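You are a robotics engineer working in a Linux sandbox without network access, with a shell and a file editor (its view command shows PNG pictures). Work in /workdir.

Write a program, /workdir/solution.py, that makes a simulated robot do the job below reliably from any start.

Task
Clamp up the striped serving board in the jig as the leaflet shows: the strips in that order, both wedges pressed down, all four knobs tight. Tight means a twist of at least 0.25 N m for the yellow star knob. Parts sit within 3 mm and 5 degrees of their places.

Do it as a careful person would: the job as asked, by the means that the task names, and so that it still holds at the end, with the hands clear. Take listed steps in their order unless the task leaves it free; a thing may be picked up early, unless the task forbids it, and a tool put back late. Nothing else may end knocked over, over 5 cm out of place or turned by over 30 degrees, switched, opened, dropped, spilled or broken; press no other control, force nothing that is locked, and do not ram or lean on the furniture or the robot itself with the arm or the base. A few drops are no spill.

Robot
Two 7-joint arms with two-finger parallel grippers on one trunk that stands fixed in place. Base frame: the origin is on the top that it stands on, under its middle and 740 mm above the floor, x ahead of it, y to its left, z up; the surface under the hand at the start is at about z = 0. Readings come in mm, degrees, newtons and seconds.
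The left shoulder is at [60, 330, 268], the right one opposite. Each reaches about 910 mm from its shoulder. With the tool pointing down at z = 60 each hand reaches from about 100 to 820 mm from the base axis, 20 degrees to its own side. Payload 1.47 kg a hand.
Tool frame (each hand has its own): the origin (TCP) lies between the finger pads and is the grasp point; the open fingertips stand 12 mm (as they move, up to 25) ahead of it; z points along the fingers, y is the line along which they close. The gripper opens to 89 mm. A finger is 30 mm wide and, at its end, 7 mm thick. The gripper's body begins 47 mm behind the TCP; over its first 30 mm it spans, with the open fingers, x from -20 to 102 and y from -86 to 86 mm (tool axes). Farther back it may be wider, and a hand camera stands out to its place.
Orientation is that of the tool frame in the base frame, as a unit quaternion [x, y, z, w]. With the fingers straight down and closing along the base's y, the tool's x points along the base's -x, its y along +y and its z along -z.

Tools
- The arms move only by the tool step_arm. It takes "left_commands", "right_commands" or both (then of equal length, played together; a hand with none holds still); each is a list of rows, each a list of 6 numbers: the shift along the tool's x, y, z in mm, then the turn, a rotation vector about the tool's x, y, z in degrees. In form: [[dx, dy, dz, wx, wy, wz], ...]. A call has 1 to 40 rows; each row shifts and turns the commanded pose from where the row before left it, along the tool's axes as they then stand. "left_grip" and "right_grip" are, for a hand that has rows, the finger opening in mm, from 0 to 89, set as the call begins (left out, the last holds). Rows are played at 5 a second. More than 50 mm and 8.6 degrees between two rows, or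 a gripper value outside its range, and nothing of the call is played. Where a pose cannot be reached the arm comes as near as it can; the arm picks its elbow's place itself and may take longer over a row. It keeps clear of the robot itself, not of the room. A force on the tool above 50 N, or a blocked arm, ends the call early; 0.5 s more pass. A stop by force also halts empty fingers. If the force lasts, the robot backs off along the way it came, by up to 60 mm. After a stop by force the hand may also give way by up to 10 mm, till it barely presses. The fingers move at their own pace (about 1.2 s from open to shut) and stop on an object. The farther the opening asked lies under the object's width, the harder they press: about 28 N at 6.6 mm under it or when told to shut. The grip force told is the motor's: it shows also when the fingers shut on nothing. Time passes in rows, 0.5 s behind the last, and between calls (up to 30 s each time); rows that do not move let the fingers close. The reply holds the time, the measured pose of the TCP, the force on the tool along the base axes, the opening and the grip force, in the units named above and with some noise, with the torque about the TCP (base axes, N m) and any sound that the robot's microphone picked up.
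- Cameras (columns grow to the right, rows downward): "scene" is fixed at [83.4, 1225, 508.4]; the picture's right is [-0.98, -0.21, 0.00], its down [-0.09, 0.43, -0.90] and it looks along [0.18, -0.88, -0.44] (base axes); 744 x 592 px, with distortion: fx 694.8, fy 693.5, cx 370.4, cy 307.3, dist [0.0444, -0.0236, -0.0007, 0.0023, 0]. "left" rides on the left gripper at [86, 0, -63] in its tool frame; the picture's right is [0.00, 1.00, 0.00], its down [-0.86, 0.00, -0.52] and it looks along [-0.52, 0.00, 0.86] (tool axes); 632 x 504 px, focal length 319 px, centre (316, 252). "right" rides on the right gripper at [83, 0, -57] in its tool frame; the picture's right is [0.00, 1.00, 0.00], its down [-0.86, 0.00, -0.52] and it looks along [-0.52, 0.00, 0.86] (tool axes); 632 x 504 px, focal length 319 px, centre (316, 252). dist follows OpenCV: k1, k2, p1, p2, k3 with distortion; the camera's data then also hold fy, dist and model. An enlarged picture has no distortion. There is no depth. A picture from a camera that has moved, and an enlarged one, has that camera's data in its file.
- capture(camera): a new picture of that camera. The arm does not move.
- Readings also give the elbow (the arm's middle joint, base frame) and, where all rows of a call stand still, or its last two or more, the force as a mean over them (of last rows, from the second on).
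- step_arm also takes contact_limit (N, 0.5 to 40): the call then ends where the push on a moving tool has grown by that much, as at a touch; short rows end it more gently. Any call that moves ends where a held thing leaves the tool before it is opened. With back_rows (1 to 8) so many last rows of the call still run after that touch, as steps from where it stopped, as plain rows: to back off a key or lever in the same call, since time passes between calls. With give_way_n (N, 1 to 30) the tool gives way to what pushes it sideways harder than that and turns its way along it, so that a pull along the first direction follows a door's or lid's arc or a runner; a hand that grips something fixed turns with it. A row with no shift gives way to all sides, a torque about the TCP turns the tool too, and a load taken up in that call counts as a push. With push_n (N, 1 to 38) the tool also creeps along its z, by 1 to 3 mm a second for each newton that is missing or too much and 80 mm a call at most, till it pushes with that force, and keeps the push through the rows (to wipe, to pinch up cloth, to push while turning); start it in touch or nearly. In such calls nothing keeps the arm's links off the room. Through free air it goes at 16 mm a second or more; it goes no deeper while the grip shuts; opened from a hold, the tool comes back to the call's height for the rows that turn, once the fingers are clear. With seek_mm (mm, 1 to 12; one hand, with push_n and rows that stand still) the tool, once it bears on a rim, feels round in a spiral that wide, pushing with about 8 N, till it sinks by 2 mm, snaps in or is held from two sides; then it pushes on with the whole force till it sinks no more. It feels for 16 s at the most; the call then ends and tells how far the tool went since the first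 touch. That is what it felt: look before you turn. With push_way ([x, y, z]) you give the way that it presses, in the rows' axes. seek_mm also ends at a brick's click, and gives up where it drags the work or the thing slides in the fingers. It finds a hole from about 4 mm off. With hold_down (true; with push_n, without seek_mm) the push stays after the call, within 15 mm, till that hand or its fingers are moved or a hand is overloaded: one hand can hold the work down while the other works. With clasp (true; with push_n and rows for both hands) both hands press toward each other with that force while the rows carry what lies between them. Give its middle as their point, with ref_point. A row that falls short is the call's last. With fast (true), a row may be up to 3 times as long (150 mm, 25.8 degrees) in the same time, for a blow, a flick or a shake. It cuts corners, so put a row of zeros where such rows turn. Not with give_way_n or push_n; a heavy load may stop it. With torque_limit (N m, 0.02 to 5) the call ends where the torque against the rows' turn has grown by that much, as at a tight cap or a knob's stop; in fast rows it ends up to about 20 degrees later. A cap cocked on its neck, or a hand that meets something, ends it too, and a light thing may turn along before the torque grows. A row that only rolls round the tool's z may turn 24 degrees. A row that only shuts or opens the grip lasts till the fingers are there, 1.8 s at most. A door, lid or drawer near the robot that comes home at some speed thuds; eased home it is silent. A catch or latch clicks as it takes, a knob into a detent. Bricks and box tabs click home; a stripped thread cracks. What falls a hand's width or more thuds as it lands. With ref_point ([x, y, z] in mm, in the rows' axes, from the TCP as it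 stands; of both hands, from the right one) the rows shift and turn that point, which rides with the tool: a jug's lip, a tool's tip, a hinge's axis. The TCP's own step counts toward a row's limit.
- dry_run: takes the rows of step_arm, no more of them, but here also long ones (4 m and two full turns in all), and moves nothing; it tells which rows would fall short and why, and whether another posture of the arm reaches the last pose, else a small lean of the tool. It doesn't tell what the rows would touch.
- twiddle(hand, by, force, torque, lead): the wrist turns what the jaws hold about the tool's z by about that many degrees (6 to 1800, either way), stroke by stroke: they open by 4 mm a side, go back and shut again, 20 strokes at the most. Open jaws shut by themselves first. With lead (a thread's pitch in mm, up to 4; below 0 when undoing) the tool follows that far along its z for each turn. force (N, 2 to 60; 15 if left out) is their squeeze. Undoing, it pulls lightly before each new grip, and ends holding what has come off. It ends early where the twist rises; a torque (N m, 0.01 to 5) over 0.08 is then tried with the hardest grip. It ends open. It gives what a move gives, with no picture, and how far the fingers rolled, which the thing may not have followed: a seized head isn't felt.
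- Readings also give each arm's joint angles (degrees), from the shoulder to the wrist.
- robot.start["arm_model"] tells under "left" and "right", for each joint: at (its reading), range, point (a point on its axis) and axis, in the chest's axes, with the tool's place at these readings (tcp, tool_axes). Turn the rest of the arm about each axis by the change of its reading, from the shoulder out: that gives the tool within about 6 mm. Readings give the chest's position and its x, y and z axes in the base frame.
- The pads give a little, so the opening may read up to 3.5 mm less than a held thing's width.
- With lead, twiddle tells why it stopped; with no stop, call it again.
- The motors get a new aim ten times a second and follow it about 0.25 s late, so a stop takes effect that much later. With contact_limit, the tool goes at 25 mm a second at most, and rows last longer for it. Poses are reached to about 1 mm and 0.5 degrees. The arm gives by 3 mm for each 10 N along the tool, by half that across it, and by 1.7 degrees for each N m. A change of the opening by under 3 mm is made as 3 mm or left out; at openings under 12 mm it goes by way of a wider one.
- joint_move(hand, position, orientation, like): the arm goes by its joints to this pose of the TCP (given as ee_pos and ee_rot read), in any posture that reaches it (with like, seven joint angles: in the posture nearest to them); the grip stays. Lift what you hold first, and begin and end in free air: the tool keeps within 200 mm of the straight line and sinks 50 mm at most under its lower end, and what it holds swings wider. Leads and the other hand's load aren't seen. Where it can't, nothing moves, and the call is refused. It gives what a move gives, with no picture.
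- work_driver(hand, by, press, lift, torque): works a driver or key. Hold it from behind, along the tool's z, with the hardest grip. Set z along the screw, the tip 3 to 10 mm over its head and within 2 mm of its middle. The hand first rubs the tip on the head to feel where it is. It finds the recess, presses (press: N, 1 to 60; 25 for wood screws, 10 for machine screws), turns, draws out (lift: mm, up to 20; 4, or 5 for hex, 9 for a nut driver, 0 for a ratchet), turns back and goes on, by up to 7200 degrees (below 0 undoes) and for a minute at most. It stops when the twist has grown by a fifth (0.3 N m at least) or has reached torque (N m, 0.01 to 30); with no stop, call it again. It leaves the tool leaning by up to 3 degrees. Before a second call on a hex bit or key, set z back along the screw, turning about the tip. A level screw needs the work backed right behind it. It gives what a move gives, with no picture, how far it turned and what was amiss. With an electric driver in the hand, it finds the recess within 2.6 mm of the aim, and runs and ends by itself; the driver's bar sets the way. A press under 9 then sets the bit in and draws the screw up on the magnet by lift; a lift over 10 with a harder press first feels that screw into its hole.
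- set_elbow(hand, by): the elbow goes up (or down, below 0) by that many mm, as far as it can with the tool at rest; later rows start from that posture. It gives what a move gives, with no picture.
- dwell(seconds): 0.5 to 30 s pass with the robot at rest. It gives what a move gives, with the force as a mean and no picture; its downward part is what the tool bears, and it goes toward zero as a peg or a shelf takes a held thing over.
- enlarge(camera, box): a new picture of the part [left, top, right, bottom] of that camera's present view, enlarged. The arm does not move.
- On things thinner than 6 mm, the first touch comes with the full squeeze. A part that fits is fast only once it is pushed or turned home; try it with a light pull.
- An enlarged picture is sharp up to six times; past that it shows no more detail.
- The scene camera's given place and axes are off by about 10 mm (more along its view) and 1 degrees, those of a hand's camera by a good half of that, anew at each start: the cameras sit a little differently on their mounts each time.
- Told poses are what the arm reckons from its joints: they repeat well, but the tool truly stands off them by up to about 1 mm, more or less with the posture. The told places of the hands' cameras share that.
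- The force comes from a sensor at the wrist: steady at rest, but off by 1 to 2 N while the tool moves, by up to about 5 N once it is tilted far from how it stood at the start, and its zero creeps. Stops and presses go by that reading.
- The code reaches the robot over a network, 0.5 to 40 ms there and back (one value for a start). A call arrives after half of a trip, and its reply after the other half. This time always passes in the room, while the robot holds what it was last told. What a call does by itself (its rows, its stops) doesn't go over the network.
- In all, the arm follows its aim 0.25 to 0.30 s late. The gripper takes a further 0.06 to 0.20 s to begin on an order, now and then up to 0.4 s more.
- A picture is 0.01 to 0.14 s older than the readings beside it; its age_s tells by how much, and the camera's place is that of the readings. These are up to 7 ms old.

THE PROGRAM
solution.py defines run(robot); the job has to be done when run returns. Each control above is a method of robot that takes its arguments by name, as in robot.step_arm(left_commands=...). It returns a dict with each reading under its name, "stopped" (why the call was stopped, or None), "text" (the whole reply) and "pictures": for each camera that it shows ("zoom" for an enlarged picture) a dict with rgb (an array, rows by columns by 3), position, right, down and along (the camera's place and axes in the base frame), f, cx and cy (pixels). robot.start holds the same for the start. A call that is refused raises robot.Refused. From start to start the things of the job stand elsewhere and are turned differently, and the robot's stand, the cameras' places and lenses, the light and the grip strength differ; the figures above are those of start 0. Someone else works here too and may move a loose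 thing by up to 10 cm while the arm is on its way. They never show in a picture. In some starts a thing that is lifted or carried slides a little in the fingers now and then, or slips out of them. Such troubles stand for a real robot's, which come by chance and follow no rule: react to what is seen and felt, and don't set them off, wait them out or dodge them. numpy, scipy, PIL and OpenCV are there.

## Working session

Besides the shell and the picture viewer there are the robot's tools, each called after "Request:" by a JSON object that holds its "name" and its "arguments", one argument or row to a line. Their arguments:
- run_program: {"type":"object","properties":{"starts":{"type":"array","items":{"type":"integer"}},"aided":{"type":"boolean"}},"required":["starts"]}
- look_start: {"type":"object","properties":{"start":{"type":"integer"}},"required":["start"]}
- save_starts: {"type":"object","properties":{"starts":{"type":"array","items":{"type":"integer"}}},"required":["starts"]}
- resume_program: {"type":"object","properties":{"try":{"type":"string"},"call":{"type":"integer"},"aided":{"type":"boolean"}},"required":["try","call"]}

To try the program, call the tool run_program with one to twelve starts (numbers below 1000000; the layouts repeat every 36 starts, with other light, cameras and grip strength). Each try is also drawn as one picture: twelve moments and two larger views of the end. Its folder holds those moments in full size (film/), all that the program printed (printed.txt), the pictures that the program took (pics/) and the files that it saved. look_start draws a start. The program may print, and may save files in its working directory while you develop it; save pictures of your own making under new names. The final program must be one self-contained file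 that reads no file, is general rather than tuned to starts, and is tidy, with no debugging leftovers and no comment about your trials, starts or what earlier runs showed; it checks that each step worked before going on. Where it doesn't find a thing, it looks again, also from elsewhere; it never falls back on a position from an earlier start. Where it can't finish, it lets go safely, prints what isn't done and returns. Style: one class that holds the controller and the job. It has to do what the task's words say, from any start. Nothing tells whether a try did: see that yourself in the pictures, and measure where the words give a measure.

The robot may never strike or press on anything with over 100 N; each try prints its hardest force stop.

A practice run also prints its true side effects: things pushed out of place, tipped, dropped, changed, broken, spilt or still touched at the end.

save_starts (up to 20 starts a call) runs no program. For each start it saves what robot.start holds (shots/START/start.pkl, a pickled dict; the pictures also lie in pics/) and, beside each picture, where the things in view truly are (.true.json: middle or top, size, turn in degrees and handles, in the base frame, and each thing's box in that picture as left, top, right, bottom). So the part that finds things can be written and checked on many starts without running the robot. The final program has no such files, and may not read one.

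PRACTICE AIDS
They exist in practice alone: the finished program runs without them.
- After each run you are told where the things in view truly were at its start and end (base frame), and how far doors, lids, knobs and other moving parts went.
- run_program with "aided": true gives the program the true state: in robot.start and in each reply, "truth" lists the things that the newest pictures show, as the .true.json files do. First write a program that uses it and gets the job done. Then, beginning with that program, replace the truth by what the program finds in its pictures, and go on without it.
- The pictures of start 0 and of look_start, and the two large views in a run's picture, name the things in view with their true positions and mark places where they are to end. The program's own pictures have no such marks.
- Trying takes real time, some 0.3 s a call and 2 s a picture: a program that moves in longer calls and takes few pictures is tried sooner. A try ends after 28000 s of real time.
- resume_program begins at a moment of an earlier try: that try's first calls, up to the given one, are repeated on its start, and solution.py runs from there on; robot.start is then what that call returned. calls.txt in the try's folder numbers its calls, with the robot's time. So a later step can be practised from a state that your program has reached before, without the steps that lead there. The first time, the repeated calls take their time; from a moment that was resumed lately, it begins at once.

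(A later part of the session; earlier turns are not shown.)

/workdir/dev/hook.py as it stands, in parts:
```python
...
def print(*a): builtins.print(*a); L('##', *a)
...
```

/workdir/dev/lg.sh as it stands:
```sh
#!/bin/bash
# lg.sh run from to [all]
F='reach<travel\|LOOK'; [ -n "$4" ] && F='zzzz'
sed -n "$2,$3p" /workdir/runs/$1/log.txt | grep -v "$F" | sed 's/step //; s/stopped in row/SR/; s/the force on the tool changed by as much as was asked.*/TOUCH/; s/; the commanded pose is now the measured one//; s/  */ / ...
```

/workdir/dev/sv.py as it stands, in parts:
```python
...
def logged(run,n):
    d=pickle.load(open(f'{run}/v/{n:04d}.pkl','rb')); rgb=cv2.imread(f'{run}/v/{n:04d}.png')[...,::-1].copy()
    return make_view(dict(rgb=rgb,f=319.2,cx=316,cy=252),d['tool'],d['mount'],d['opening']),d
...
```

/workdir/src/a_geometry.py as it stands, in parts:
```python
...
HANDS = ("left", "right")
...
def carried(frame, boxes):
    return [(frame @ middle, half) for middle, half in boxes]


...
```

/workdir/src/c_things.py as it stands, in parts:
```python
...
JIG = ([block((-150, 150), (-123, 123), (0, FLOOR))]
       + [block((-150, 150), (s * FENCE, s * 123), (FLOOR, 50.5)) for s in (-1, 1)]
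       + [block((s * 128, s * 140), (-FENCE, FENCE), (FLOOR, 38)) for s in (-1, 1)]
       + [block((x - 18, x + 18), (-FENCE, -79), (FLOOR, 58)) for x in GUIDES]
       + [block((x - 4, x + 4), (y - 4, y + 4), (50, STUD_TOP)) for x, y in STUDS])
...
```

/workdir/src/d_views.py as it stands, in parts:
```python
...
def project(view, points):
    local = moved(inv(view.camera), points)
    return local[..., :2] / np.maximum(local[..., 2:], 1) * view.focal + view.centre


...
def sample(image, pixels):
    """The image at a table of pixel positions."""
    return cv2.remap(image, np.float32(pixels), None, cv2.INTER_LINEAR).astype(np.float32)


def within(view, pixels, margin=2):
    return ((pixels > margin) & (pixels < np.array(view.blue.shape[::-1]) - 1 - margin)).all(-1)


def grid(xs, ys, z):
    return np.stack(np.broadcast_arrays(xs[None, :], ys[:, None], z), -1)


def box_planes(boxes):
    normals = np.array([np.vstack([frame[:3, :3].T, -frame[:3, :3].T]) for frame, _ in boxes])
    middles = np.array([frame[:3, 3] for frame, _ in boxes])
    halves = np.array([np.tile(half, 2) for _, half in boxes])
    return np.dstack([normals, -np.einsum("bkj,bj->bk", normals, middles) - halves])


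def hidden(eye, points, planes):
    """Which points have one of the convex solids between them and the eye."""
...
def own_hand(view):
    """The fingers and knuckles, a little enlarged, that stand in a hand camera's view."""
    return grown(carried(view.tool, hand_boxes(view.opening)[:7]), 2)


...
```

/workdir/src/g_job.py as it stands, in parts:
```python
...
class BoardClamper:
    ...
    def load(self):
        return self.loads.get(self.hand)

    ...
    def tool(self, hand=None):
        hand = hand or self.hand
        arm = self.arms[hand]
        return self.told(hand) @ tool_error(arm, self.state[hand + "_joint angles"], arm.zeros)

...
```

```bash
cd /workdir; python3 dev/sv.py runs/024_start13 /tmp/a.jpg 2 1 567 569 571 573; W=200 dev/lg.sh 024_start13 586 661; sed -n 756,770p runs/024_start13/log.txt | cut -c1-200;  python3 - <<'E'
import pickle,glob
last=None
for f in sorted(glob.glob('/workdir/runs/024_start13/v/*.pkl')):
    d=pickle.load(open(f,'rb'))
    for t in d['truth'] or []:
        if 'knob' in t['name'] and t['centre'][0]>330 and t['centre'][1]>100 and t['centre']!=last: print(f[-8:],t['centre'],t['tilt'],t['yaw']); last=t['centre']
E
```

```text
 plan ('oak bar',array([ 370.5,-533.7,8.9]),'right',0.5,'direct',array([-45. ,-0. ,18.8,0. ,180. ,0. ]))
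437 762/921 r grip<take<fetch<lay_oak_bar 1 {'right_grip': 45.0} p [338.0,-527.7,188.3] F [-0.9,-1.1,-0.8] T0.07 o 45.5 q [-37 -34 -4 159 16 40 -52] 
438 764/923 r join swing<travel<take<fetch 0 p [414.8,-535.8,83.7] F [0.1,-0.5,-0.4] T0.00 o 45.5 q [-31 2 1 140 0 37 -27] 
 fit take oak bar 0.95 1.00 [-0.2 -0.2 0. 0. 0. -0. ]
442 768/927 r reach<take<fetch<lay_oak_bar 2 p [414.7,-536.1,67.6] F [0.4,-0.4,-0.3] T0.01 o 45.5 q [-31 5 0 140 0 34 -26] 
443 769/928 r feel<take<fetch<lay_oak_bar 5 {'contact': 6} p [414.6,-536.5,51.6] F [0.0,-1.0,0.1] T0.01 o 45.5 q [-31 7 0 141 0 31 -27] 
444 772/931 r feel<take<fetch<lay_oak_bar 14 {'contact': 6} p [414.7,-536.7,27.0] F [-0.2,-0.6,0.0] T0.01 o 45.5 q [-31 11 0 141 0 26 -26] 
 feel -0.2
445 774/934 r grip<take<fetch<lay_oak_bar 1 {'right_grip': 20.0} p [414.8,-536.7,27.0] F [0.1,-0.6,0.4] T0.01 o 28.1 q [-31 11 0 141 0 26 -26] 
 take [-45.4 0. 18.3 0. 179.7 0. ]
446 775/935 r reach<rise<fetch<lay_oak_bar 3 p [414.8,-536.5,82.5] F [0.2,-0.5,-1.1] T0.00 o 28.1 q [-30 2 0 140 0 36 -27] 
447 779/941 r join swing<travel<hover<fetch 0 p [504.5,-209.4,180.1] F [0.2,-0.7,-1.2] T0.00 o 28.1 q [ -3 1 19 123 -1 55 110] 
 track_jig (True,array([ 0.8,-0.2,0.2]))
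450 781/946 r reach<lower<insert<lay_oak_bar 2 p [504.1,-209.2,115.7] F [-0.2,-0.8,-1.0] T0.00 o 28.1 q [ -3 7 18 128 -3 44 111] 
451 784/955 r feel<lower<insert<lay_oak_bar 21 {'contact': 5} p [504.8,-209.3,90.8] F [1.5,-0.5,0.5] T-0.04 o 28.1 q [ -2 10 18 129 -4 40 112] SR 15 (right hand): TOUCH
 feel 14.9
452 785/959 r reach<rise<insert<lay_oak_bar 2 p [500.9,-208.2,103.6] F [-1.8,0.7,-19.5] T-0.11 o 28.1 q [ -2 8 18 129 -4 42 112] 
453 786/962 r reach<rise<insert<lay_oak_bar 2 p [503.4,-207.1,112.4] F [-4.0,4.3,-20.8] T-0.36 o 28.5 q [ -2 8 18 128 -3 44 112] 
454 787/965 r reach<lower<insert<lay_oak_bar 2 p [503.9,-211.8,112.7] F [-3.8,3.8,-20.1] T-0.35 o 28.1 q [ -2 7 18 128 -3 44 111] 
455 791/977 r feel<lower<insert<lay_oak_bar 20 {'contact': 5} p [509.4,-214.8,101.8] F [-4.4,-0.5,-1.2] T-0.26 o 28.1 q [ -2 9 17 128 -5 41 112] SR 19 (right hand): TOUCH
 feel 25.9
456 792/979 r reach<rise<insert<lay_oak_bar 2 p [509.6,-214.9,111.7] F [-4.5,-1.5,-3.3] T-0.29 o 28.1 q [ -2 8 17 128 -4 43 111] 
457 793/982 r reach<lower<insert<lay_oak_bar 2 p [508.1,-214.1,113.7] F [1.9,-13.3,-3.5] T0.18 o 28.1 q [ -2 8 17 128 -5 44 112] 
458 794/986 r reach<lower<insert<lay_oak_bar 2 p [503.2,-198.0,115.4] F [0.7,-0.3,2.4] T0.05 o 28.1 q [ -1 7 18 127 -4 44 113] 
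459 795/989 r reach<lower<insert<lay_oak_bar 2 p [503.5,-205.3,113.6] F [0.5,0.5,3.7] T0.05 o 28.1 q [ -1 8 17 127 -3 45 112] 
460 797/993 r feel<lower<insert<lay_oak_bar 20 {'contact': 5} p [504.0,-205.3,111.6] F [0.1,-0.9,-1.3] T0.00 o 28.1 q [ -1 8 17 128 -3 44 112] SR 6 (right hand): TOUCH
 feel 35.7
461 798/994 r reach<rise<insert<lay_oak_bar 2 p [503.3,-205.5,116.8] F [0.0,-0.5,-1.1] T0.00 o 28.1 q [ -1 7 17 128 -3 45 112] 
462 799/996 r reach<lower<insert<lay_oak_bar 2 p [501.5,-210.6,111.7] F [0.0,-0.7,-0.4] T0.01 o 28.1 q [ -1 7 17 128 -3 44 111] 
463 800/997 r reach<lower<insert<lay_oak_bar 2 p [502.5,-209.4,116.7] F [0.0,-0.6,-0.8] T-0.01 o 28.1 q [ -1 7 17 128 -3 44 111] 
464 802/1002 r feel<lower<insert<lay_oak_bar 22 {'contact': 5} p [502.5,-209.3,106.5] F [-0.1,-0.6,0.3] T-0.01 o 28.1 q [ -1 8 17 128 -3 43 111] SR 8 (right hand): TOUCH
 feel 30.6
465 803/1003 r reach<rise<insert<lay_oak_bar 2 p [502.0,-209.5,113.1] F [0.4,-0.4,-1.0] T0.00 o 28.1 q [ -1 7 17 128 -3 44 111] 
466 804/1005 r reach<lower<insert<lay_oak_bar 2 p [506.5,-208.1,112.7] F [0.2,-0.5,-1.0] T0.00 o 28.1 q [ -1 8 17 127 -3 44 112] 
467 806/1009 r feel<lower<insert<lay_oak_bar 20 {'contact': 5} p [506.6,-208.0,106.6] F [-0.3,-0.4,0.7] T-0.02 o 28.1 q [ -1 9 17 127 -4 43 112] SR 6 (right hand): TOUCH
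 feel 30.7
468 807/1011 r reach<rise<insert<lay_oak_bar 2 p [506.2,-207.7,113.2] F [0.1,-0.8,-1.2] T0.00 o 28.1 q [ -1 8 17 127 -3 44 112] 
469 808/1012 r reach<lower<insert<lay_oak_bar 2 p [506.5,-210.7,112.7] F [0.1,-0.6,-1.2] T0.00 o 28.1 q [ -1 8 16 127 -3 44 111] 
470 809/1016 r feel<lower<insert<lay_oak_bar 20 {'contact': 5} p [506.4,-210.3,106.7] F [-0.4,-0.9,0.9] T-0.02 o 28.1 q [ -1 9 16 128 -4 43 111] SR 6 (right hand): TOUCH
 feel 30.8
471 810/1018 r reach<rise<insert<lay_oak_bar 2 p [506.0,-210.7,112.5] F [0.0,-0.6,-1.2] T0.00 o 28.1 q [ -1 8 16 128 -3 44 111] 
472 811/1019 r reach<lower<insert<lay_oak_bar 2 p [502.2,-207.0,113.4] F [0.2,-0.9,-0.9] T0.00 o 28.1 q [ -1 7 17 128 -3 44 112] 
473 813/1023 r feel<lower<insert<lay_oak_bar 20 {'contact': 5} p [502.5,-207.3,106.4] F [0.0,-0.9,0.4] T0.02 o 28.1 q [ -1 8 16 128 -3 43 112] SR 6 (right hand): TOUCH
 feel 30.5
474 814/1025 r reach<rise<insert<lay_oak_bar 2 p [501.8,-207.6,112.9] F [0.4,-0.4,-1.4] T0.01 o 28.1 q [ -1 7 17 128 -3 44 112] 
475 815/1026 r reach<lower<insert<lay_oak_bar 2 p [503.6,-213.4,112.9] F [0.0,-0.5,-1.1] T0.01 o 28.1 q [ -1 7 16 128 -3 44 111] 
476 816/1030 r feel<lower<insert<lay_oak_bar 20 {'contact': 5} p [504.1,-213.4,106.5] F [-0.7,-0.6,1.0] T-0.03 o 28.1 q [ -1 8 16 128 -3 43 111] SR 6 (right hand): TOUCH
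 feel 30.6
477 817/1032 r reach<rise<insert<lay_oak_bar 2 p [504.1,-213.4,112.9] F [0.0,-0.8,-1.5] T0.01 o 28.1 q [ -1 7 16 128 -3 44 111] 
478 818/1033 r reach<lower<insert<lay_oak_bar 2 p [503.9,-204.0,112.7] F [0.3,-0.9,-1.2] T0.00 o 28.1 q [ 0 8 16 128 -3 44 112] 
479 820/1038 r feel<lower<insert<lay_oak_bar 20 {'contact': 5} p [504.2,-204.1,106.3] F [-0.5,-0.9,0.6] T-0.03 o 28.1 q [ 0 8 16 128 -4 43 112] SR 6 (right hand): TOUCH
 feel 30.4
480 821/1040 r reach<rise<insert<lay_oak_bar 2 p [504.5,-204.2,113.0] F [0.5,-0.4,-0.8] T0.00 o 28.1 q [ 0 8 16 127 -3 44 112] 
481 822/1041 r reach<lower<insert<lay_oak_bar 2 p [500.0,-211.9,112.9] F [-0.1,-0.5,-1.1] T0.01 o 28.1 q [ -1 7 16 129 -3 44 111] 
482 824/1045 r feel<lower<insert<lay_oak_bar 20 {'contact': 5} p [500.7,-211.9,106.3] F [-0.4,-0.5,1.4] T-0.03 o 28.1 q [ -1 7 16 129 -3 43 111] SR 7 (right hand): TOUCH
 feel 30.4
483 825/1046 r reach<rise<insert<lay_oak_bar 2 p [499.7,-212.1,112.7] F [-0.1,-0.2,-1.1] T0.00 o 28.1 q [ -1 7 16 129 -3 44 111] 
484 826/1048 r reach<lower<insert<lay_oak_bar 2 p [508.0,-205.7,112.8] F [0.1,-0.8,-0.9] T0.00 o 28.1 q [ 0 8 16 127 -4 44 112] 
485 828/1052 r feel<lower<insert<lay_oak_bar 20 {'contact': 5} p [508.2,-205.8,106.4] F [-0.4,-1.2,0.7] T0.06 o 28.1 q [ 0 9 16 127 -4 43 112] SR 7 (right hand): TOUCH
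 feel 30.5
486 828/1054 r reach<rise<insert<lay_oak_bar 2 p [507.8,-205.4,113.0] F [0.3,-0.8,-1.0] T0.01 o 28.1 q [ 0 8 16 127 -4 44 112] 
487 829/1055 r reach<lower<insert<lay_oak_bar 2 p [507.1,-213.1,112.9] F [0.0,-0.4,-0.8] T0.00 o 28.1 q [ 0 8 16 127 -4 44 111] 
488 834/1068 r feel<lower<insert<lay_oak_bar 20 {'contact': 5} p [507.5,-213.1,83.5] F [0.7,-0.2,-0.2] T0.01 o 28.1 q [ 0 11 15 128 -5 40 113] SR 18 (right hand): TOUCH
 feel 7.6
489 835/1070 r grip<release<lay_oak_bar 1 {'right_grip': 40.0} p [507.4,-213.3,83.4] F [0.2,-0.8,-0.2] T0.00 o 40.0 q [ 0 11 15 129 -4 39 112] 
490 836/1071 r reach<release<lay_oak_bar 3 p [507.9,-213.0,143.8] F [0.3,-0.5,-0.5] T-0.01 o 40.0 q [ 0 5 15 125 -1 49 110] 
491 837/1072 r join swing<travel<look_at<check 0 p [513.5,-131.1,248.0] F [-0.4,-0.9,-0.2] T0.03 o 40.0 q [ 31 11 0 98 -17 80 126] 
492 839/1073 r grip<look_at<check<lay_oak_bar 1 {'right_grip': 89.0} p [513.5,-130.9,248.1] F [-0.6,-0.5,-0.1] T0.03 o 88.8 q [ 31 11 0 98 -17 80 126] 
 track_jig (True,array([-3.5,3.8,-0.2]))
 fit check oak bar 0.80 0.81 [ 0. 0.2 0.2 -0. 0. 0. ]
==== Starting a knob ((-96, 108),) call 564
   plan ('knob', array([395. , 222.3,  11. ]), 'right', 0.0, 'direct', array([ -0. ,  -0. ,  18.3,   0. , 180. ,   0. ]))
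565 970/1358 r join swing<travel<look_at<inspect 0  p [363.4, 246.1, 82.6] F [-1.0, -1.2, -0.4] T0.09 o 45.9 q [ 70  47  -3  72 -18  64 107]  
566 971/1359 r step grip<look_at<inspect<fetch 1 {'right_grip': 89.0} p [362.9, 246.0, 82.4] F [-1.4, -0.7, -0.4] T0.08 o 88.4 q [ 71  47  -3  73 -18  64 107]  
567 LOOK look_at inspect
568 973/1362 r join swing<travel<look_at<inspect 0  p [399.7, 219.4, 92.8] F [0.4, -0.2, -0.2] T0.01 o 88.4 q [ 56  36   0  91   7  44 142]  
569 LOOK look_at inspect
   inspect STND(210,-275,15) knob(188,-82,11) knob(198,146,11)
   plan ('knob', array([198., 146.,  11.]), 'right', 0.0, 'direct', array([  0. ,   0. ,  18.3, 171.2, -55.6,  -0. ]))
570 982/1373 r join swing<travel<look_at<inspect 0  p [235.1, 161.3, 82.9] F [1.1, 0.0, -0.4] T0.00 o 88.4 q [  60   32    6   96    9   68 -148]  
571 LOOK look_at inspect
572 985/1377 r join swing<travel<look_at<inspect 0  p [193.1, 145.3, 92.4] F [-0.2, -0.7, -0.7] T0.02 o 88.4 q [ 76  19   0 113  -8  54 -37]  
573 LOOK look_at inspect
   inspect STND(210,-275,15) knob(188,-82,11) knob(198,146,11)
   plan ('knob', array([197.9, 146. ,  11.1]), 'right', 0.0, 'direct', array([  0. ,   0. ,  18.3, 171.2, -55.6,  -0. ]))
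0014.pkl [395.0, 222.0, 11.0] 0 14.0
0357.pkl [397.0, 212.0, 11.0] 0 23.0
0576.pkl [402.0, 215.0, 12.0] 5 25.0
```

View /tmp/a.jpg

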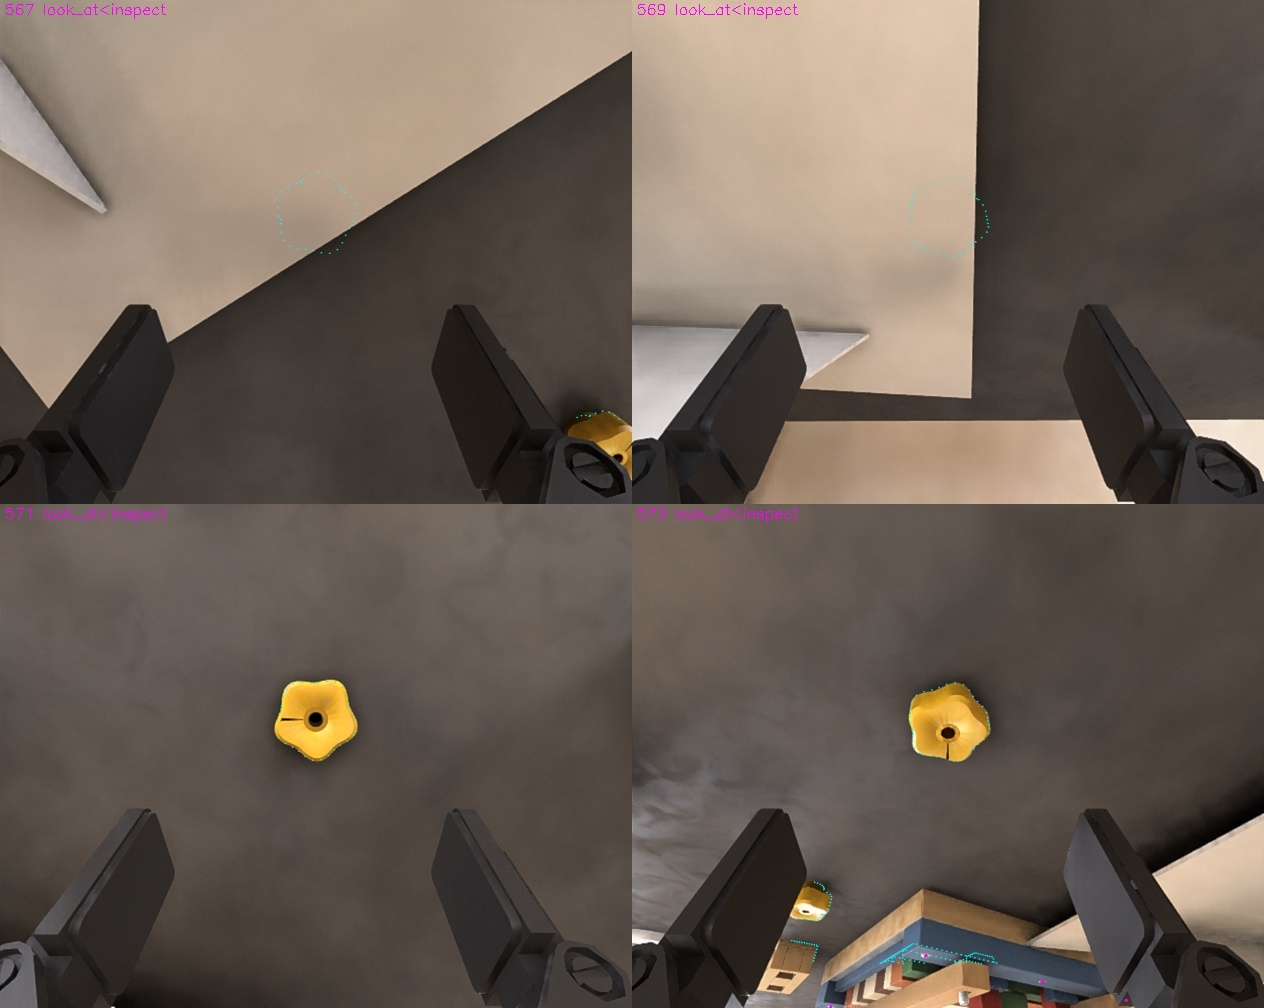

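View /workdir/runs/024_start13/film.png

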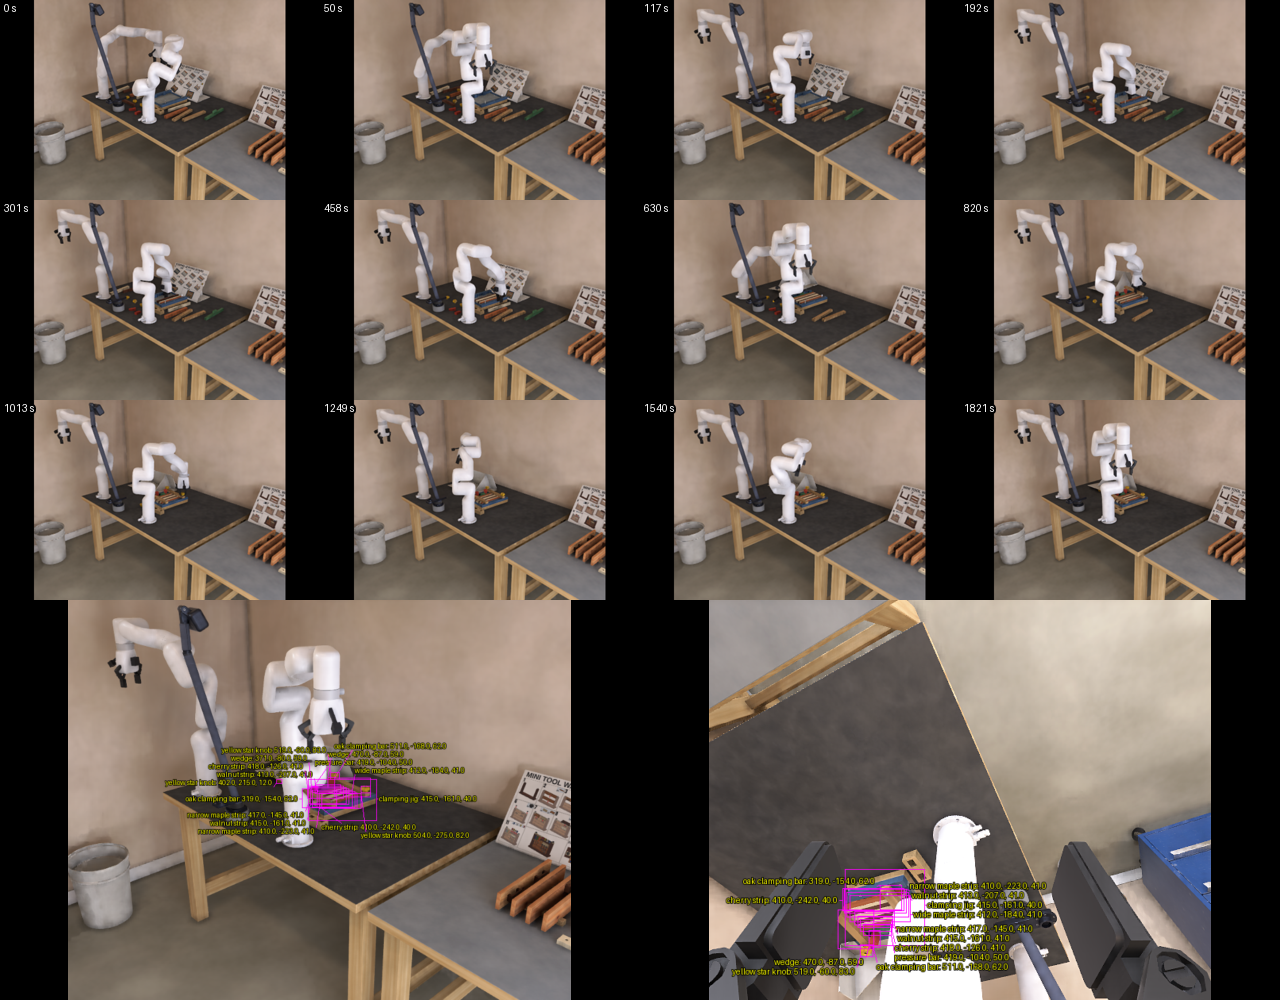

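```bash
cd /workdir; python3 - <<'E'
import pickle,glob
last=None
for f in sorted(glob.glob('/workdir/runs/024_start13/v/*.pkl')):
    d=pickle.load(open(f,'rb'))
    for t in d['truth'] or []:
        if 'leaf' in t['name'] and t['centre']!=last: print(f[-8:],t); last=t['centre']
E
grep -h '  survey' runs/02[34]*/log.txt | sed 's/.*array//'; ls runs/024_start13/v | head -20
```

```text
([751.4, 200. ,  98.6]))
([770.4,  55. ,  98.6]))
([763.4, 255. ,  98.6]))
([808.4, -60. ,  98.6]))
([798.4,   5. ,  98.6]))
([745.4, 140. ,  98.6]))
([782.4, 290. ,  98.6]))
([ 739.4, -145. ,   98.6]))
([776.4, -20. ,  98.6]))
([ 848.4, -155. ,   98.6]))
([801.4, 250. ,  98.6]))
([763.4, 255. ,  98.6]))
([808.4, -60. ,  98.6]))
([742.4, 140. ,  98.6]))
([782.4, 290. ,  98.6]))
([789.4, 210. ,  98.6]))
0014.pkl
0014.png
0016.pkl
0016.png
0019.pkl
0019.png
0022.pkl
0022.png
0025.pkl
0025.png
0028.pkl
0028.png
0032.pkl
0032.png
0035.pkl
0035.png
0037.pkl
0037.png
0039.pkl
0039.png
```

```bash
cd /workdir; grep -n 'LOOK' runs/024_start13/log.txt | head -4; python3 dev/sv.py runs/024_start13 /tmp/a.jpg 3 0.75 14 16 19 311 317 319 335 343 355;  W=170 dev/lg.sh 024_start13 405 462 all
```

```text
15:14 LOOK look_at look_over
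17:16 LOOK look_at look_over
20:19 LOOK calibrate new
23:22 LOOK calibrate new
304 536/633 r grip<go_to_any<lay_strip 1 {'right_grip': 0.0} p [421.0,-104.8,122.0] F [1.3,0.2,0.0] T0.01 o 0.0 q [ 18 9 10 123 7 60 28] 
305 537/634 r join swing<travel<go_to_any<lay_strip 0 p [417.0,-81.8,124.8] F [0.4,-0.3,-0.1] T-0.01 o 0.0 q [ 22 2 12 133 0 45 38] 
306 539/635 r feel<lay_strip 6 {'contact': 5} p [417.4,-81.5,100.7] F [0.3,-0.3,0.0] T0.01 o 0.0 q [ 22 4 12 134 -2 41 40] 
307 543/640 r feel<lay_strip 17 {'contact': 5} p [417.0,-81.8,70.5] F [0.2,-0.7,0.1] T0.00 o 0.0 q [ 22 8 12 135 -2 35 40] 
 feel 0.4
308 546/646 r feel<lay_strip 14 {'contact': 7} p [415.8,-104.3,70.9] F [-0.2,5.6,0.4] T-0.01 o 0.0 q [ 20 6 11 138 -2 34 37] 
 feel 3.2
309 547/648 r reach<lay_strip 2 p [415.7,-102.7,70.6] F [0.1,-0.2,0.1] T0.00 o 0.0 q [ 21 6 11 138 -2 35 38] 
310 548/649 r reach<lay_strip 2 p [416.4,-99.2,70.8] F [0.3,-0.3,-0.3] T0.00 o 0.0 q [ 21 6 11 138 -2 34 38] 
311 549/650 r reach<rise<lay_strip 3 p [416.5,-99.3,130.8] F [0.1,0.2,-0.3] T0.01 o 0.0 q [ 21 0 11 135 0 45 36] 
312 550/652 r join swing<travel<look_at<check 0 p [381.4,-117.2,229.9] F [-1.0,-0.4,-0.2] T0.02 o 0.0 q [ 37 -27 1 148 -16 44 49] 
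313 552/653 r grip<look_at<check<lay_strip 1 {'right_grip': 89.0} p [381.7,-117.1,229.8] F [-1.5,-0.2,0.1] T0.02 o 88.8 q [ 37 -27 1 148 -16 44 49] 
314 LOOK look_at check
 track_jig (True,array([ 0.4,0.1,-0. ]))
 fit check cherry strip 0.96 0.99 [-1. 0.2 -0. 0. 0. -0. ]
==== Laying the pressure bar () call 314
 plan ('pressure bar',array([ 515. ,-623.3,11.9]),'right',0.0,'direct',array([ 0.,0.,42.,180.,0.,0.]))
315 555/657 r join swing<travel<look_at<inspect 0 p [504.2,-324.1,219.5] F [-0.9,-0.1,-0.7] T0.01 o 88.8 q [ 0 -13 0 137 1 42 -1] 
316 557/659 r join swing<travel<look_at<inspect 0 p [483.3,-617.6,202.6] F [-1.0,-0.3,-0.1] T0.02 o 88.8 q [-31 0 -6 126 19 39 -51] 
317 LOOK look_at inspect
318 560/663 r join swing<travel<look_at<inspect 0 p [520.4,-685.4,194.4] F [0.5,-0.2,0.2] T0.01 o 88.8 q [-38 28 -2 83 9 75 46] 
319 LOOK look_at inspect
 inspect STND(210,-275,15) knob(189,-83,11) knob(194,25,11) knob(198,146,11) knob(395,222,11) wedg(77,-94,7) oak (314,-459,9) wedg(73,-175,7) oak (370,-533,9) pres(515,-6
 plan ('pressure bar',array([ 515.5,-623.4,11.8]),'right',0.0,'direct',array([ -0.,-0.,42.,0.,180.,0.]))
320 564/667 r grip<take<fetch<lay_pressure_bar 1 {'right_grip': 31.0} p [520.4,-685.2,194.4] F [0.6,-0.1,0.1] T0.01 o 31.1 q [-38 28 -2 83 9 75 46] 
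321 566/670 r join swing<travel<take<fetch 0 p [514.6,-623.7,107.7] F [0.2,-0.2,-0.1] T0.00 o 31.1 q [-30 21 -2 109 1 48 142] 
322 LOOK take new
 fit take pressure bar 0.84 0.99 [-2.5 0.5 -0. 0. 0. -0.1]
323 567/671 r reach<take<fetch<lay_pressure_bar 2 p [514.7,-623.7,94.0] F [-0.2,-0.1,0.0] T-0.01 o 31.1 q [-30 23 -2 109 1 47 142] 
324 569/673 r feel<take<fetch<lay_pressure_bar 5 {'contact': 6} p [515.0,-623.8,77.7] F [0.1,-0.4,0.0] T0.00 o 31.1 q [-30 24 -2 110 2 44 141] 
325 572/676 r feel<take<fetch<lay_pressure_bar 14 {'contact': 6} p [514.9,-623.7,53.1] F [0.2,-0.2,-0.3] T0.00 o 31.1 q [-30 27 -3 111 2 41 141] 
 feel -0.1
326 573/678 r grip<take<fetch<lay_pressure_bar 1 {'right_grip': 6.0} p [515.0,-623.7,53.1] F [-0.1,0.1,0.0] T-0.01 o 14.1 q [-30 27 -2 110 2 42 141] 
 take [ 0.3 -0. 41.9 0. 180. 0. ]
327 574/679 r reach<rise<fetch<lay_pressure_bar 3 p [514.4,-623.5,108.1] F [-0.1,-0.3,-0.8] T0.00 o 14.1 q [-29 21 -3 109 2 49 141] 
328 578/685 r join swing<travel<hover<fetch 0 p [546.9,-326.5,151.3] F [0.4,-1.0,-0.7] T-0.07 o 14.1 q [ -1 8 1 119 0 52 0] 
329 582/691 r join swing<travel<hover<fetch 0 p [416.0,-94.4,181.3] F [0.4,-0.3,-0.7] T-0.01 o 14.1 q [ 30 -4 3 130 0 54 -142] 
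330 583/693 r reach<travel<hover<fetch 2 p [415.6,-94.9,150.8] F [0.2,-0.4,-0.9] T0.00 o 14.1 q [ 30 -2 3 133 0 49 -142] 
331 LOOK hover fetch
 track_jig (False,array([0.,0.,0.]))
332 584/697 r join swing<travel<look_at<refind_jig 0 p [443.0,-163.4,247.9] F [1.6,0.4,-0.6] T0.02 o 14.1 q [ 22 4 -3 106 6 87 -161] 
333 LOOK look_at refind_jig
 track_jig (True,array([ 0.3,-0.4,-0.1]))
334 586/700 r join swing<travel<hover<fetch 0 p [415.6,-94.3,152.0] F [0.3,-0.4,-0.8] T0.00 o 14.1 q [ 29 -2 3 133 0 49 -142] 
335 587/702 r reach<lower<insert<lay_pressure_bar 3 p [415.3,-94.7,99.6] F [-0.1,-0.4,-0.6] T0.01 o 14.1 q [ 29 3 4 136 0 40 -142] 
336 588/703 r reach<lower<insert<lay_pressure_bar 2 p [416.1,-94.0,101.5] F [0.3,-0.3,-1.0] T0.00 o 14.1 q [ 29 3 4 135 0 41 -142] 
337 591/709 r feel<lower<insert<lay_pressure_bar 14 {'contact': 5} p [416.4,-93.6,81.1] F [0.4,-0.3,0.5] T0.02 o 14.1 q [ 29 6 4 136 0 37 -142] SR 14 (right hand): TOUCH
 feel 3.8
338 592/710 r reach<lay_pressure_bar 2 p [416.4,-93.5,82.9] F [0.0,-0.2,-1.0] T0.00 o 14.1 q [ 29 5 4 136 0 37 -142] 
339 594/713 r feel<lay_pressure_bar 6 {'contact': 8} p [416.0,-101.2,83.6] F [0.2,5.1,-1.2] T0.01 o 14.1 q [ 28 4 4 137 0 37 -143] 
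 feel 2.3
340 596/716 r grip<release<lay_pressure_bar 1 {'right_grip': 26.0} p [416.1,-101.0,83.5] F [0.4,-0.1,-0.2] T0.00 o 26.3 q [ 28 4 4 138 0 36 -143] 
341 597/717 r reach<release<lay_pressure_bar 3 p [416.0,-104.2,143.1] F [0.3,-0.5,-0.5] T0.00 o 26.3 q [ 28 -2 4 134 0 47 -144] 
342 598/718 r join swing<travel<look_at<check 0 p [440.5,-121.2,248.9] F [1.3,0.5,-0.4] T0.06 o 26.3 q [ 21 2 -1 110 15 80 -133] 
343 600/720 r grip<look_at<check<lay_pressure_bar 1 {'right_grip': 89.0} p [440.8,-121.3,248.8] F [1.7,0.0,-0.2] T0.04 o 88.8 q [ 21 2 -1 110 15 80 -133] 
344 LOOK look_at check
 track_jig (True,array([-0.3,0.3,0.1]))
 fit check pressure bar 0.70 0.74 [-1.1 -0.2 -0.1 -0. -0. -0. ]Traceback (most recent call last):
  File "/workdir/dev/sv.py", line 10, in <module>
    v,d=logged(run,n); P=[(KINDS[k],T) for k,T in d['loose']+d['placed']]
        ~~~~~~^^^^^^^
  File "/workdir/dev/sv.py", line 4, in logged
    d=pickle.load(open(f'{run}/v/{n:04d}.pkl','rb')); rgb=cv2.imread(f'{run}/v/{n:04d}.png')[...,::-1].copy()
                  ~~~~^^^^^^^^^^^^^^^^^^^^^^^^^^^^^
FileNotFoundError: [Errno 2] No such file or directory: 'runs/024_start13/v/0311.pkl'
```

View /tmp/a.jpg

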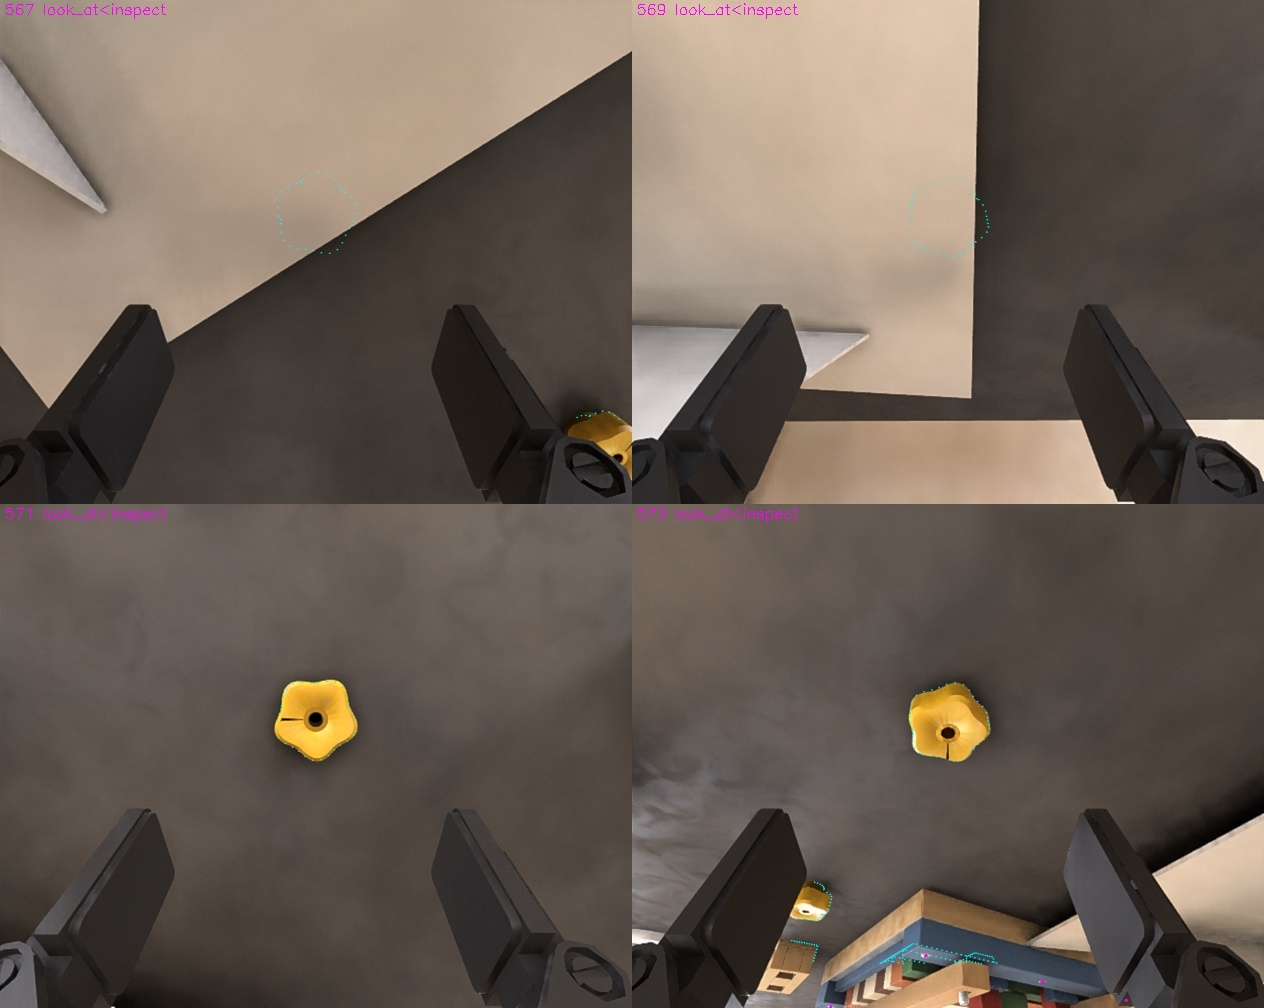

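```bash
cd /workdir; python3 dev/sv.py runs/024_start13 /tmp/a.jpg 3 0.75 14 16 19 314 333 344; python3 - <<'E'
import json,glob
for s in range(36):
    out=None
    for f in glob.glob(f'/workdir/shots/{s}/**/*.true.json',recursive=True):
        j=json.load(open(f)); j=j if isinstance(j,list) else j.get('things',j)
        for t in j:
            if 'leaf' in t['name']: out=t
            if 'jig' in t['name']: jig=t
    print(s,jig['centre'],jig['yaw'],out and (out['centre'],out['yaw']))
E
```

```text
0 [387.0, 200.0, 40.0] -90.0 None
1 [427.0, 17.0, 40.0] -176.0 None
2 [387.0, 150.0, 40.0] -90.0 None
3 [387.0, 150.0, 40.0] -90.0 None
4 [426.0, 217.0, 40.0] -9.0 None
5 [433.0, 197.0, 40.0] 173.0 ([712.0, 196.0, 133.0], -89.0)
6 [387.0, -150.0, 40.0] -90.0 None
7 [435.0, 141.0, 40.0] 178.0 None
8 [438.0, 166.0, 40.0] -94.0 None
9 [387.0, -50.0, 40.0] -90.0 None
10 [387.0, 50.0, 40.0] -90.0 None
11 [417.0, -13.0, 40.0] -171.0 None
12 [387.0, 150.0, 40.0] -90.0 None
13 [412.0, -157.0, 40.0] 176.0 None
14 [430.0, -75.0, 40.0] -179.0 None
15 [387.0, -250.0, 40.0] -90.0 None
16 [387.0, 50.0, 40.0] -90.0 None
17 [387.0, 50.0, 40.0] -90.0 None
18 [387.0, -50.0, 40.0] -90.0 None
19 [387.0, 50.0, 40.0] -90.0 None
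20 [429.0, 248.0, 40.0] -8.0 None
21 [387.0, 250.0, 40.0] -90.0 None
22 [387.0, 50.0, 40.0] -90.0 None
23 [448.0, 11.0, 40.0] 0.0 None
24 [435.0, -59.0, 40.0] 78.0 None
25 [450.0, 2.0, 40.0] 1.0 None
26 [387.0, 150.0, 40.0] -90.0 None
27 [440.0, 232.0, 40.0] 90.0 None
28 [426.0, -32.0, 40.0] -163.0 None
29 [387.0, -50.0, 40.0] -90.0 None
30 [387.0, -50.0, 40.0] -90.0 None
31 [387.0, -50.0, 40.0] -90.0 None
32 [319.0, -17.0, 40.0] 89.0 None
33 [421.0, -47.0, 40.0] 73.0 ([711.0, -38.0, 133.0], -91.0)
34 [437.0, 297.0, 40.0] 177.0 None
35 [387.0, -50.0, 40.0] -90.0 None
```

View /tmp/a.jpg

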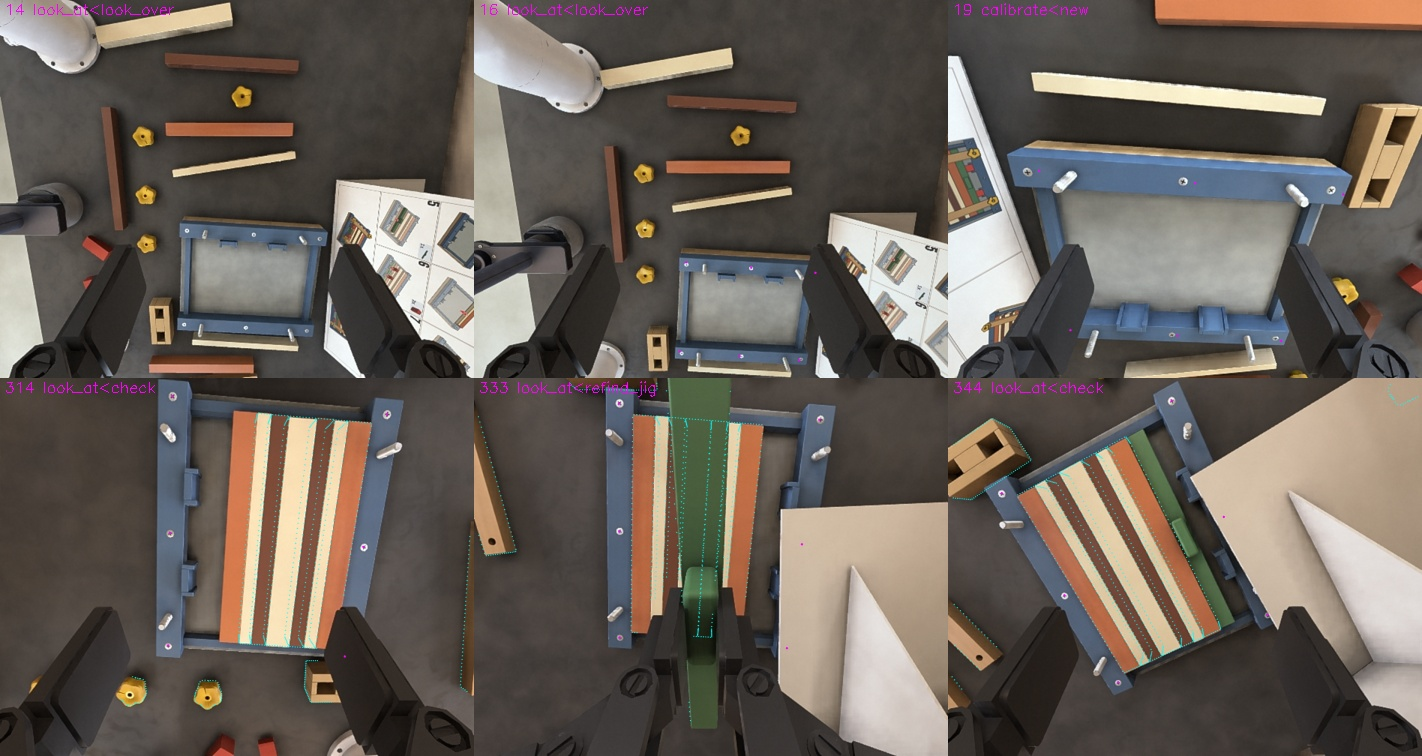

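```bash
cd /workdir
for k in lay_oak_bar set_wedge lay_pressure_bar lay_strip; do echo $k; for r in runs/02[34]*; do grep -A1 "feel<lower<insert<$k" $r/log.txt | grep '^   feel' | awk '{printf "%s ",$2}'; echo -n '| '; done; echo; done
cat > /tmp/t3.py <<'E'
import sys,os
sys.argv=['x']
exec(open('/workdir/dev/sv.py').read().split("if __name__")[0])
def find_leaflet(views, jig):
    xs = np.arange(120, 330, 3.0) + jig[0, 3]
    points = grid(xs, np.arange(-190, 191, 10.0) + jig[1, 3], 0.0)
    white = seen = 0
    for view in views:
        pixels, planes = project(view, points), box_planes(own_hand(view) + carried(jig, JIG))
        shown = within(view, pixels) & ~hidden(view.camera[:3, 3], points.reshape(-1, 3), planes).reshape(len(points), -1)
        level=sample(view.rgb, pixels).min(2)
        white, seen = white + (shown & (level > 2.0*view.grey)).sum(0), seen + shown.sum(0)
    share=white/np.maximum(seen,1)
    return xs[np.argmax(white>=0.35*seen)], share
for run in sorted(glob.glob('/workdir/runs/02[34]*')):
    ns=sorted(int(f[-8:-4]) for f in glob.glob(run+'/v/*.pkl'))
    if len(ns)<25: continue
    VD=[logged(run,n) for n in ns[:26]]
    last=VD[-1][1]; jig=last['jig']
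    for v,d in VD:
        g=v.rgb[:330:4,::4].min(2); v.grey=np.percentile(g,30)
    first=find_leaflet([VD[0][0]],jig)[0]
    out=[]
    for h in HANDS:
        m=[d for v,d in [logged(run,n) for n in ns[:60:3]] if d['hand']==h][-1]
        vs=[v for v,d in VD if d['hand']==h and ('calib' in d['who'] or 'over' in d['who'])]
        for v in vs: v.camera=v.tool@m['mount']
        x,sh=find_leaflet(vs,jig); out.append(x)
    k=int((x-jig[0,3]-120)/3)
    print(run[-11:],jig[:2,3].round(),'first %.0f'%first,np.round(out),sh[max(k-4,0):k+8], 'max before %.2f'%sh[:max(k-3,1)].max(),'grey',[int(v.grey) for v,d in VD[:8]])
E
python3 /tmp/t3.py
```

```text
lay_oak_bar
| | | | | | | | 4.4 4.0 | 14.9 25.9 35.7 30.6 30.7 30.8 30.5 30.6 30.4 30.4 30.5 7.6 5.6 | 29.1 29.8 29.7 29.6 3.5 4.2 | 4.1 3.9 | 3.8 4.2 | 4.1 4.3 | | 5.8 7.6 | 
set_wedge
| | | | | | | | 5.2 2.7 | 1.7 8.7 | 2.1 1.9 | 2.1 2.4 | 6.6 2.4 | 4.7 1.8 | | 4.8 1.6 | 
lay_pressure_bar
| | | | | | | | 3.1 | 3.8 | 3.1 | 2.8 | 3.7 | 2.7 | | 9.9 7.9 3.1 | 
lay_strip
| | | | | | | | 4.0 4.4 3.7 4.0 4.7 4.7 4.1 | 3.7 3.8 10.2 12.9 14.8 9.6 7.3 11.5 9.3 7.3 3.9 3.9 7.7 11.9 16.9 7.4 | 3.7 3.9 3.8 3.8 4.3 4.1 3.9 | 4.0 4.8 3.7 4.1 4.0 3.9 3.7 | 4.0 3.6 3.7 4.2 4.2 3.8 4.2 | 4.4 3.9 3.9 5.4 4.0 6.3 4.1 | 3.9 3.8 3.8 3.7 3.9 3.3 | 3.6 4.0 4.0 3.8 3.8 3.9 3.7 | 
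/023_start0 [387. 200.] first 594 [582. 582.] [0.   0.   0.   0.07 0.37 0.72 0.82 0.77 0.76 0.77 0.72 0.68] max before 0.18 grey [55, 49, 60, 53, 50, 64, 52, 56]
023_start16 [387.  50.] first 597 [588. 585.] [0.21 0.24 0.28 0.31 0.36 0.39 0.44 0.47 0.52 0.56 0.6  0.62] max before 0.21 grey [41, 30, 35, 39, 47, 36, 38, 63]
023_start21 [387. 250.] first 579 [576. 579.] [0.24 0.27 0.28 0.3  0.33 0.36 0.36 0.38 0.41 0.46 0.5  0.56] max before 0.24 grey [54, 40, 51, 50, 33, 47, 39, 35]
023_start24 [433. -59.] first 607 [616. 613.] [0.   0.   0.   0.   0.41 0.79 0.86 0.84 0.87 0.85 0.83 0.8 ] max before 0.01 grey [39, 43, 46, 45, 43, 58, 38, 41]
023_start25 [450.   2.] first 633 [621. 624.] [0.   0.   0.08 0.34 0.36 0.33 0.4  0.4  0.45 0.47 0.53 0.58] max before 0.00 grey [53, 54, 63, 67, 65, 61, 62, 74]
/023_start3 [386. 149.] first 590 [593. 590.] [0.   0.   0.06 0.16 0.26 0.4  0.5  0.58 0.67 0.75 0.84 0.87] max before 0.22 grey [50, 48, 58, 54, 48, 56, 46, 58]
023_start34 [437. 297.] first 617 [620. 620.] [0.   0.   0.   0.   0.47 0.71 0.8  0.79 0.77 0.69 0.66 0.67] max before 0.00 grey [51, 47, 55, 50, 51, 51, 46, 53]
/023_start6 [ 388. -150.] first 526 [568. 568.] [0.   0.   0.   0.06 0.22 0.4  0.55 0.66 0.75 0.68 0.64 0.62] max before 0.21 grey [36, 42, 38, 50, 38, 41, 43, 66]
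024_start11 [417. -13.] first 612 [612. 612.] [0.   0.   0.06 0.24 0.48 0.85 0.9  0.9  0.86 0.77 0.76 0.75] max before 0.00 grey [36, 48, 42, 44, 46, 45, 58, 47]
024_start13 [ 412. -157.] first 595 [604. 601.] [0.   0.   0.   0.   0.61 0.99 0.99 0.95 0.9  0.84 0.8  0.73] max before 0.12 grey [52, 54, 61, 62, 66, 56, 57, 76]
024_start20 [429. 248.] first 549 [621. 624.] [0.   0.   0.15 0.16 0.35 0.65 0.8  0.8  0.75 0.78 0.76 0.72] max before 0.17 grey [53, 40, 56, 67, 44, 62, 46, 40]
024_start21 [386. 251.] first 581 [578. 587.] [0.26 0.3  0.32 0.35 0.38 0.41 0.46 0.51 0.56 0.6  0.68 0.73] max before 0.26 grey [55, 40, 59, 60, 32, 55, 39, 42]
024_start24 [434. -58.] first 605 [617. 614.] [0.   0.   0.   0.23 0.71 0.86 0.89 0.89 0.9  0.85 0.84 0.83] max before 0.01 grey [39, 42, 53, 42, 42, 45, 41, 64]
/024_start3 [387. 150.] first 591 [594. 591.] [0.01 0.07 0.17 0.28 0.4  0.48 0.57 0.66 0.76 0.85 0.86 0.83] max before 0.27 grey [50, 46, 58, 56, 51, 47, 54, 49]
024_start34 [437. 297.] first 617 [620. 620.] [0.   0.   0.   0.   0.4  0.77 0.84 0.82 0.78 0.76 0.75 0.68] max before 0.00 grey [51, 52, 60, 51, 53, 46, 52, 46]
/024_start4 [426. 217.] first 621 [621. 621.] [0.   0.   0.   0.   0.19 0.62 0.8  0.85 0.82 0.85 0.78 0.77] max before 0.01 grey [67, 58, 79, 57, 62, 68, 66, 60]
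```

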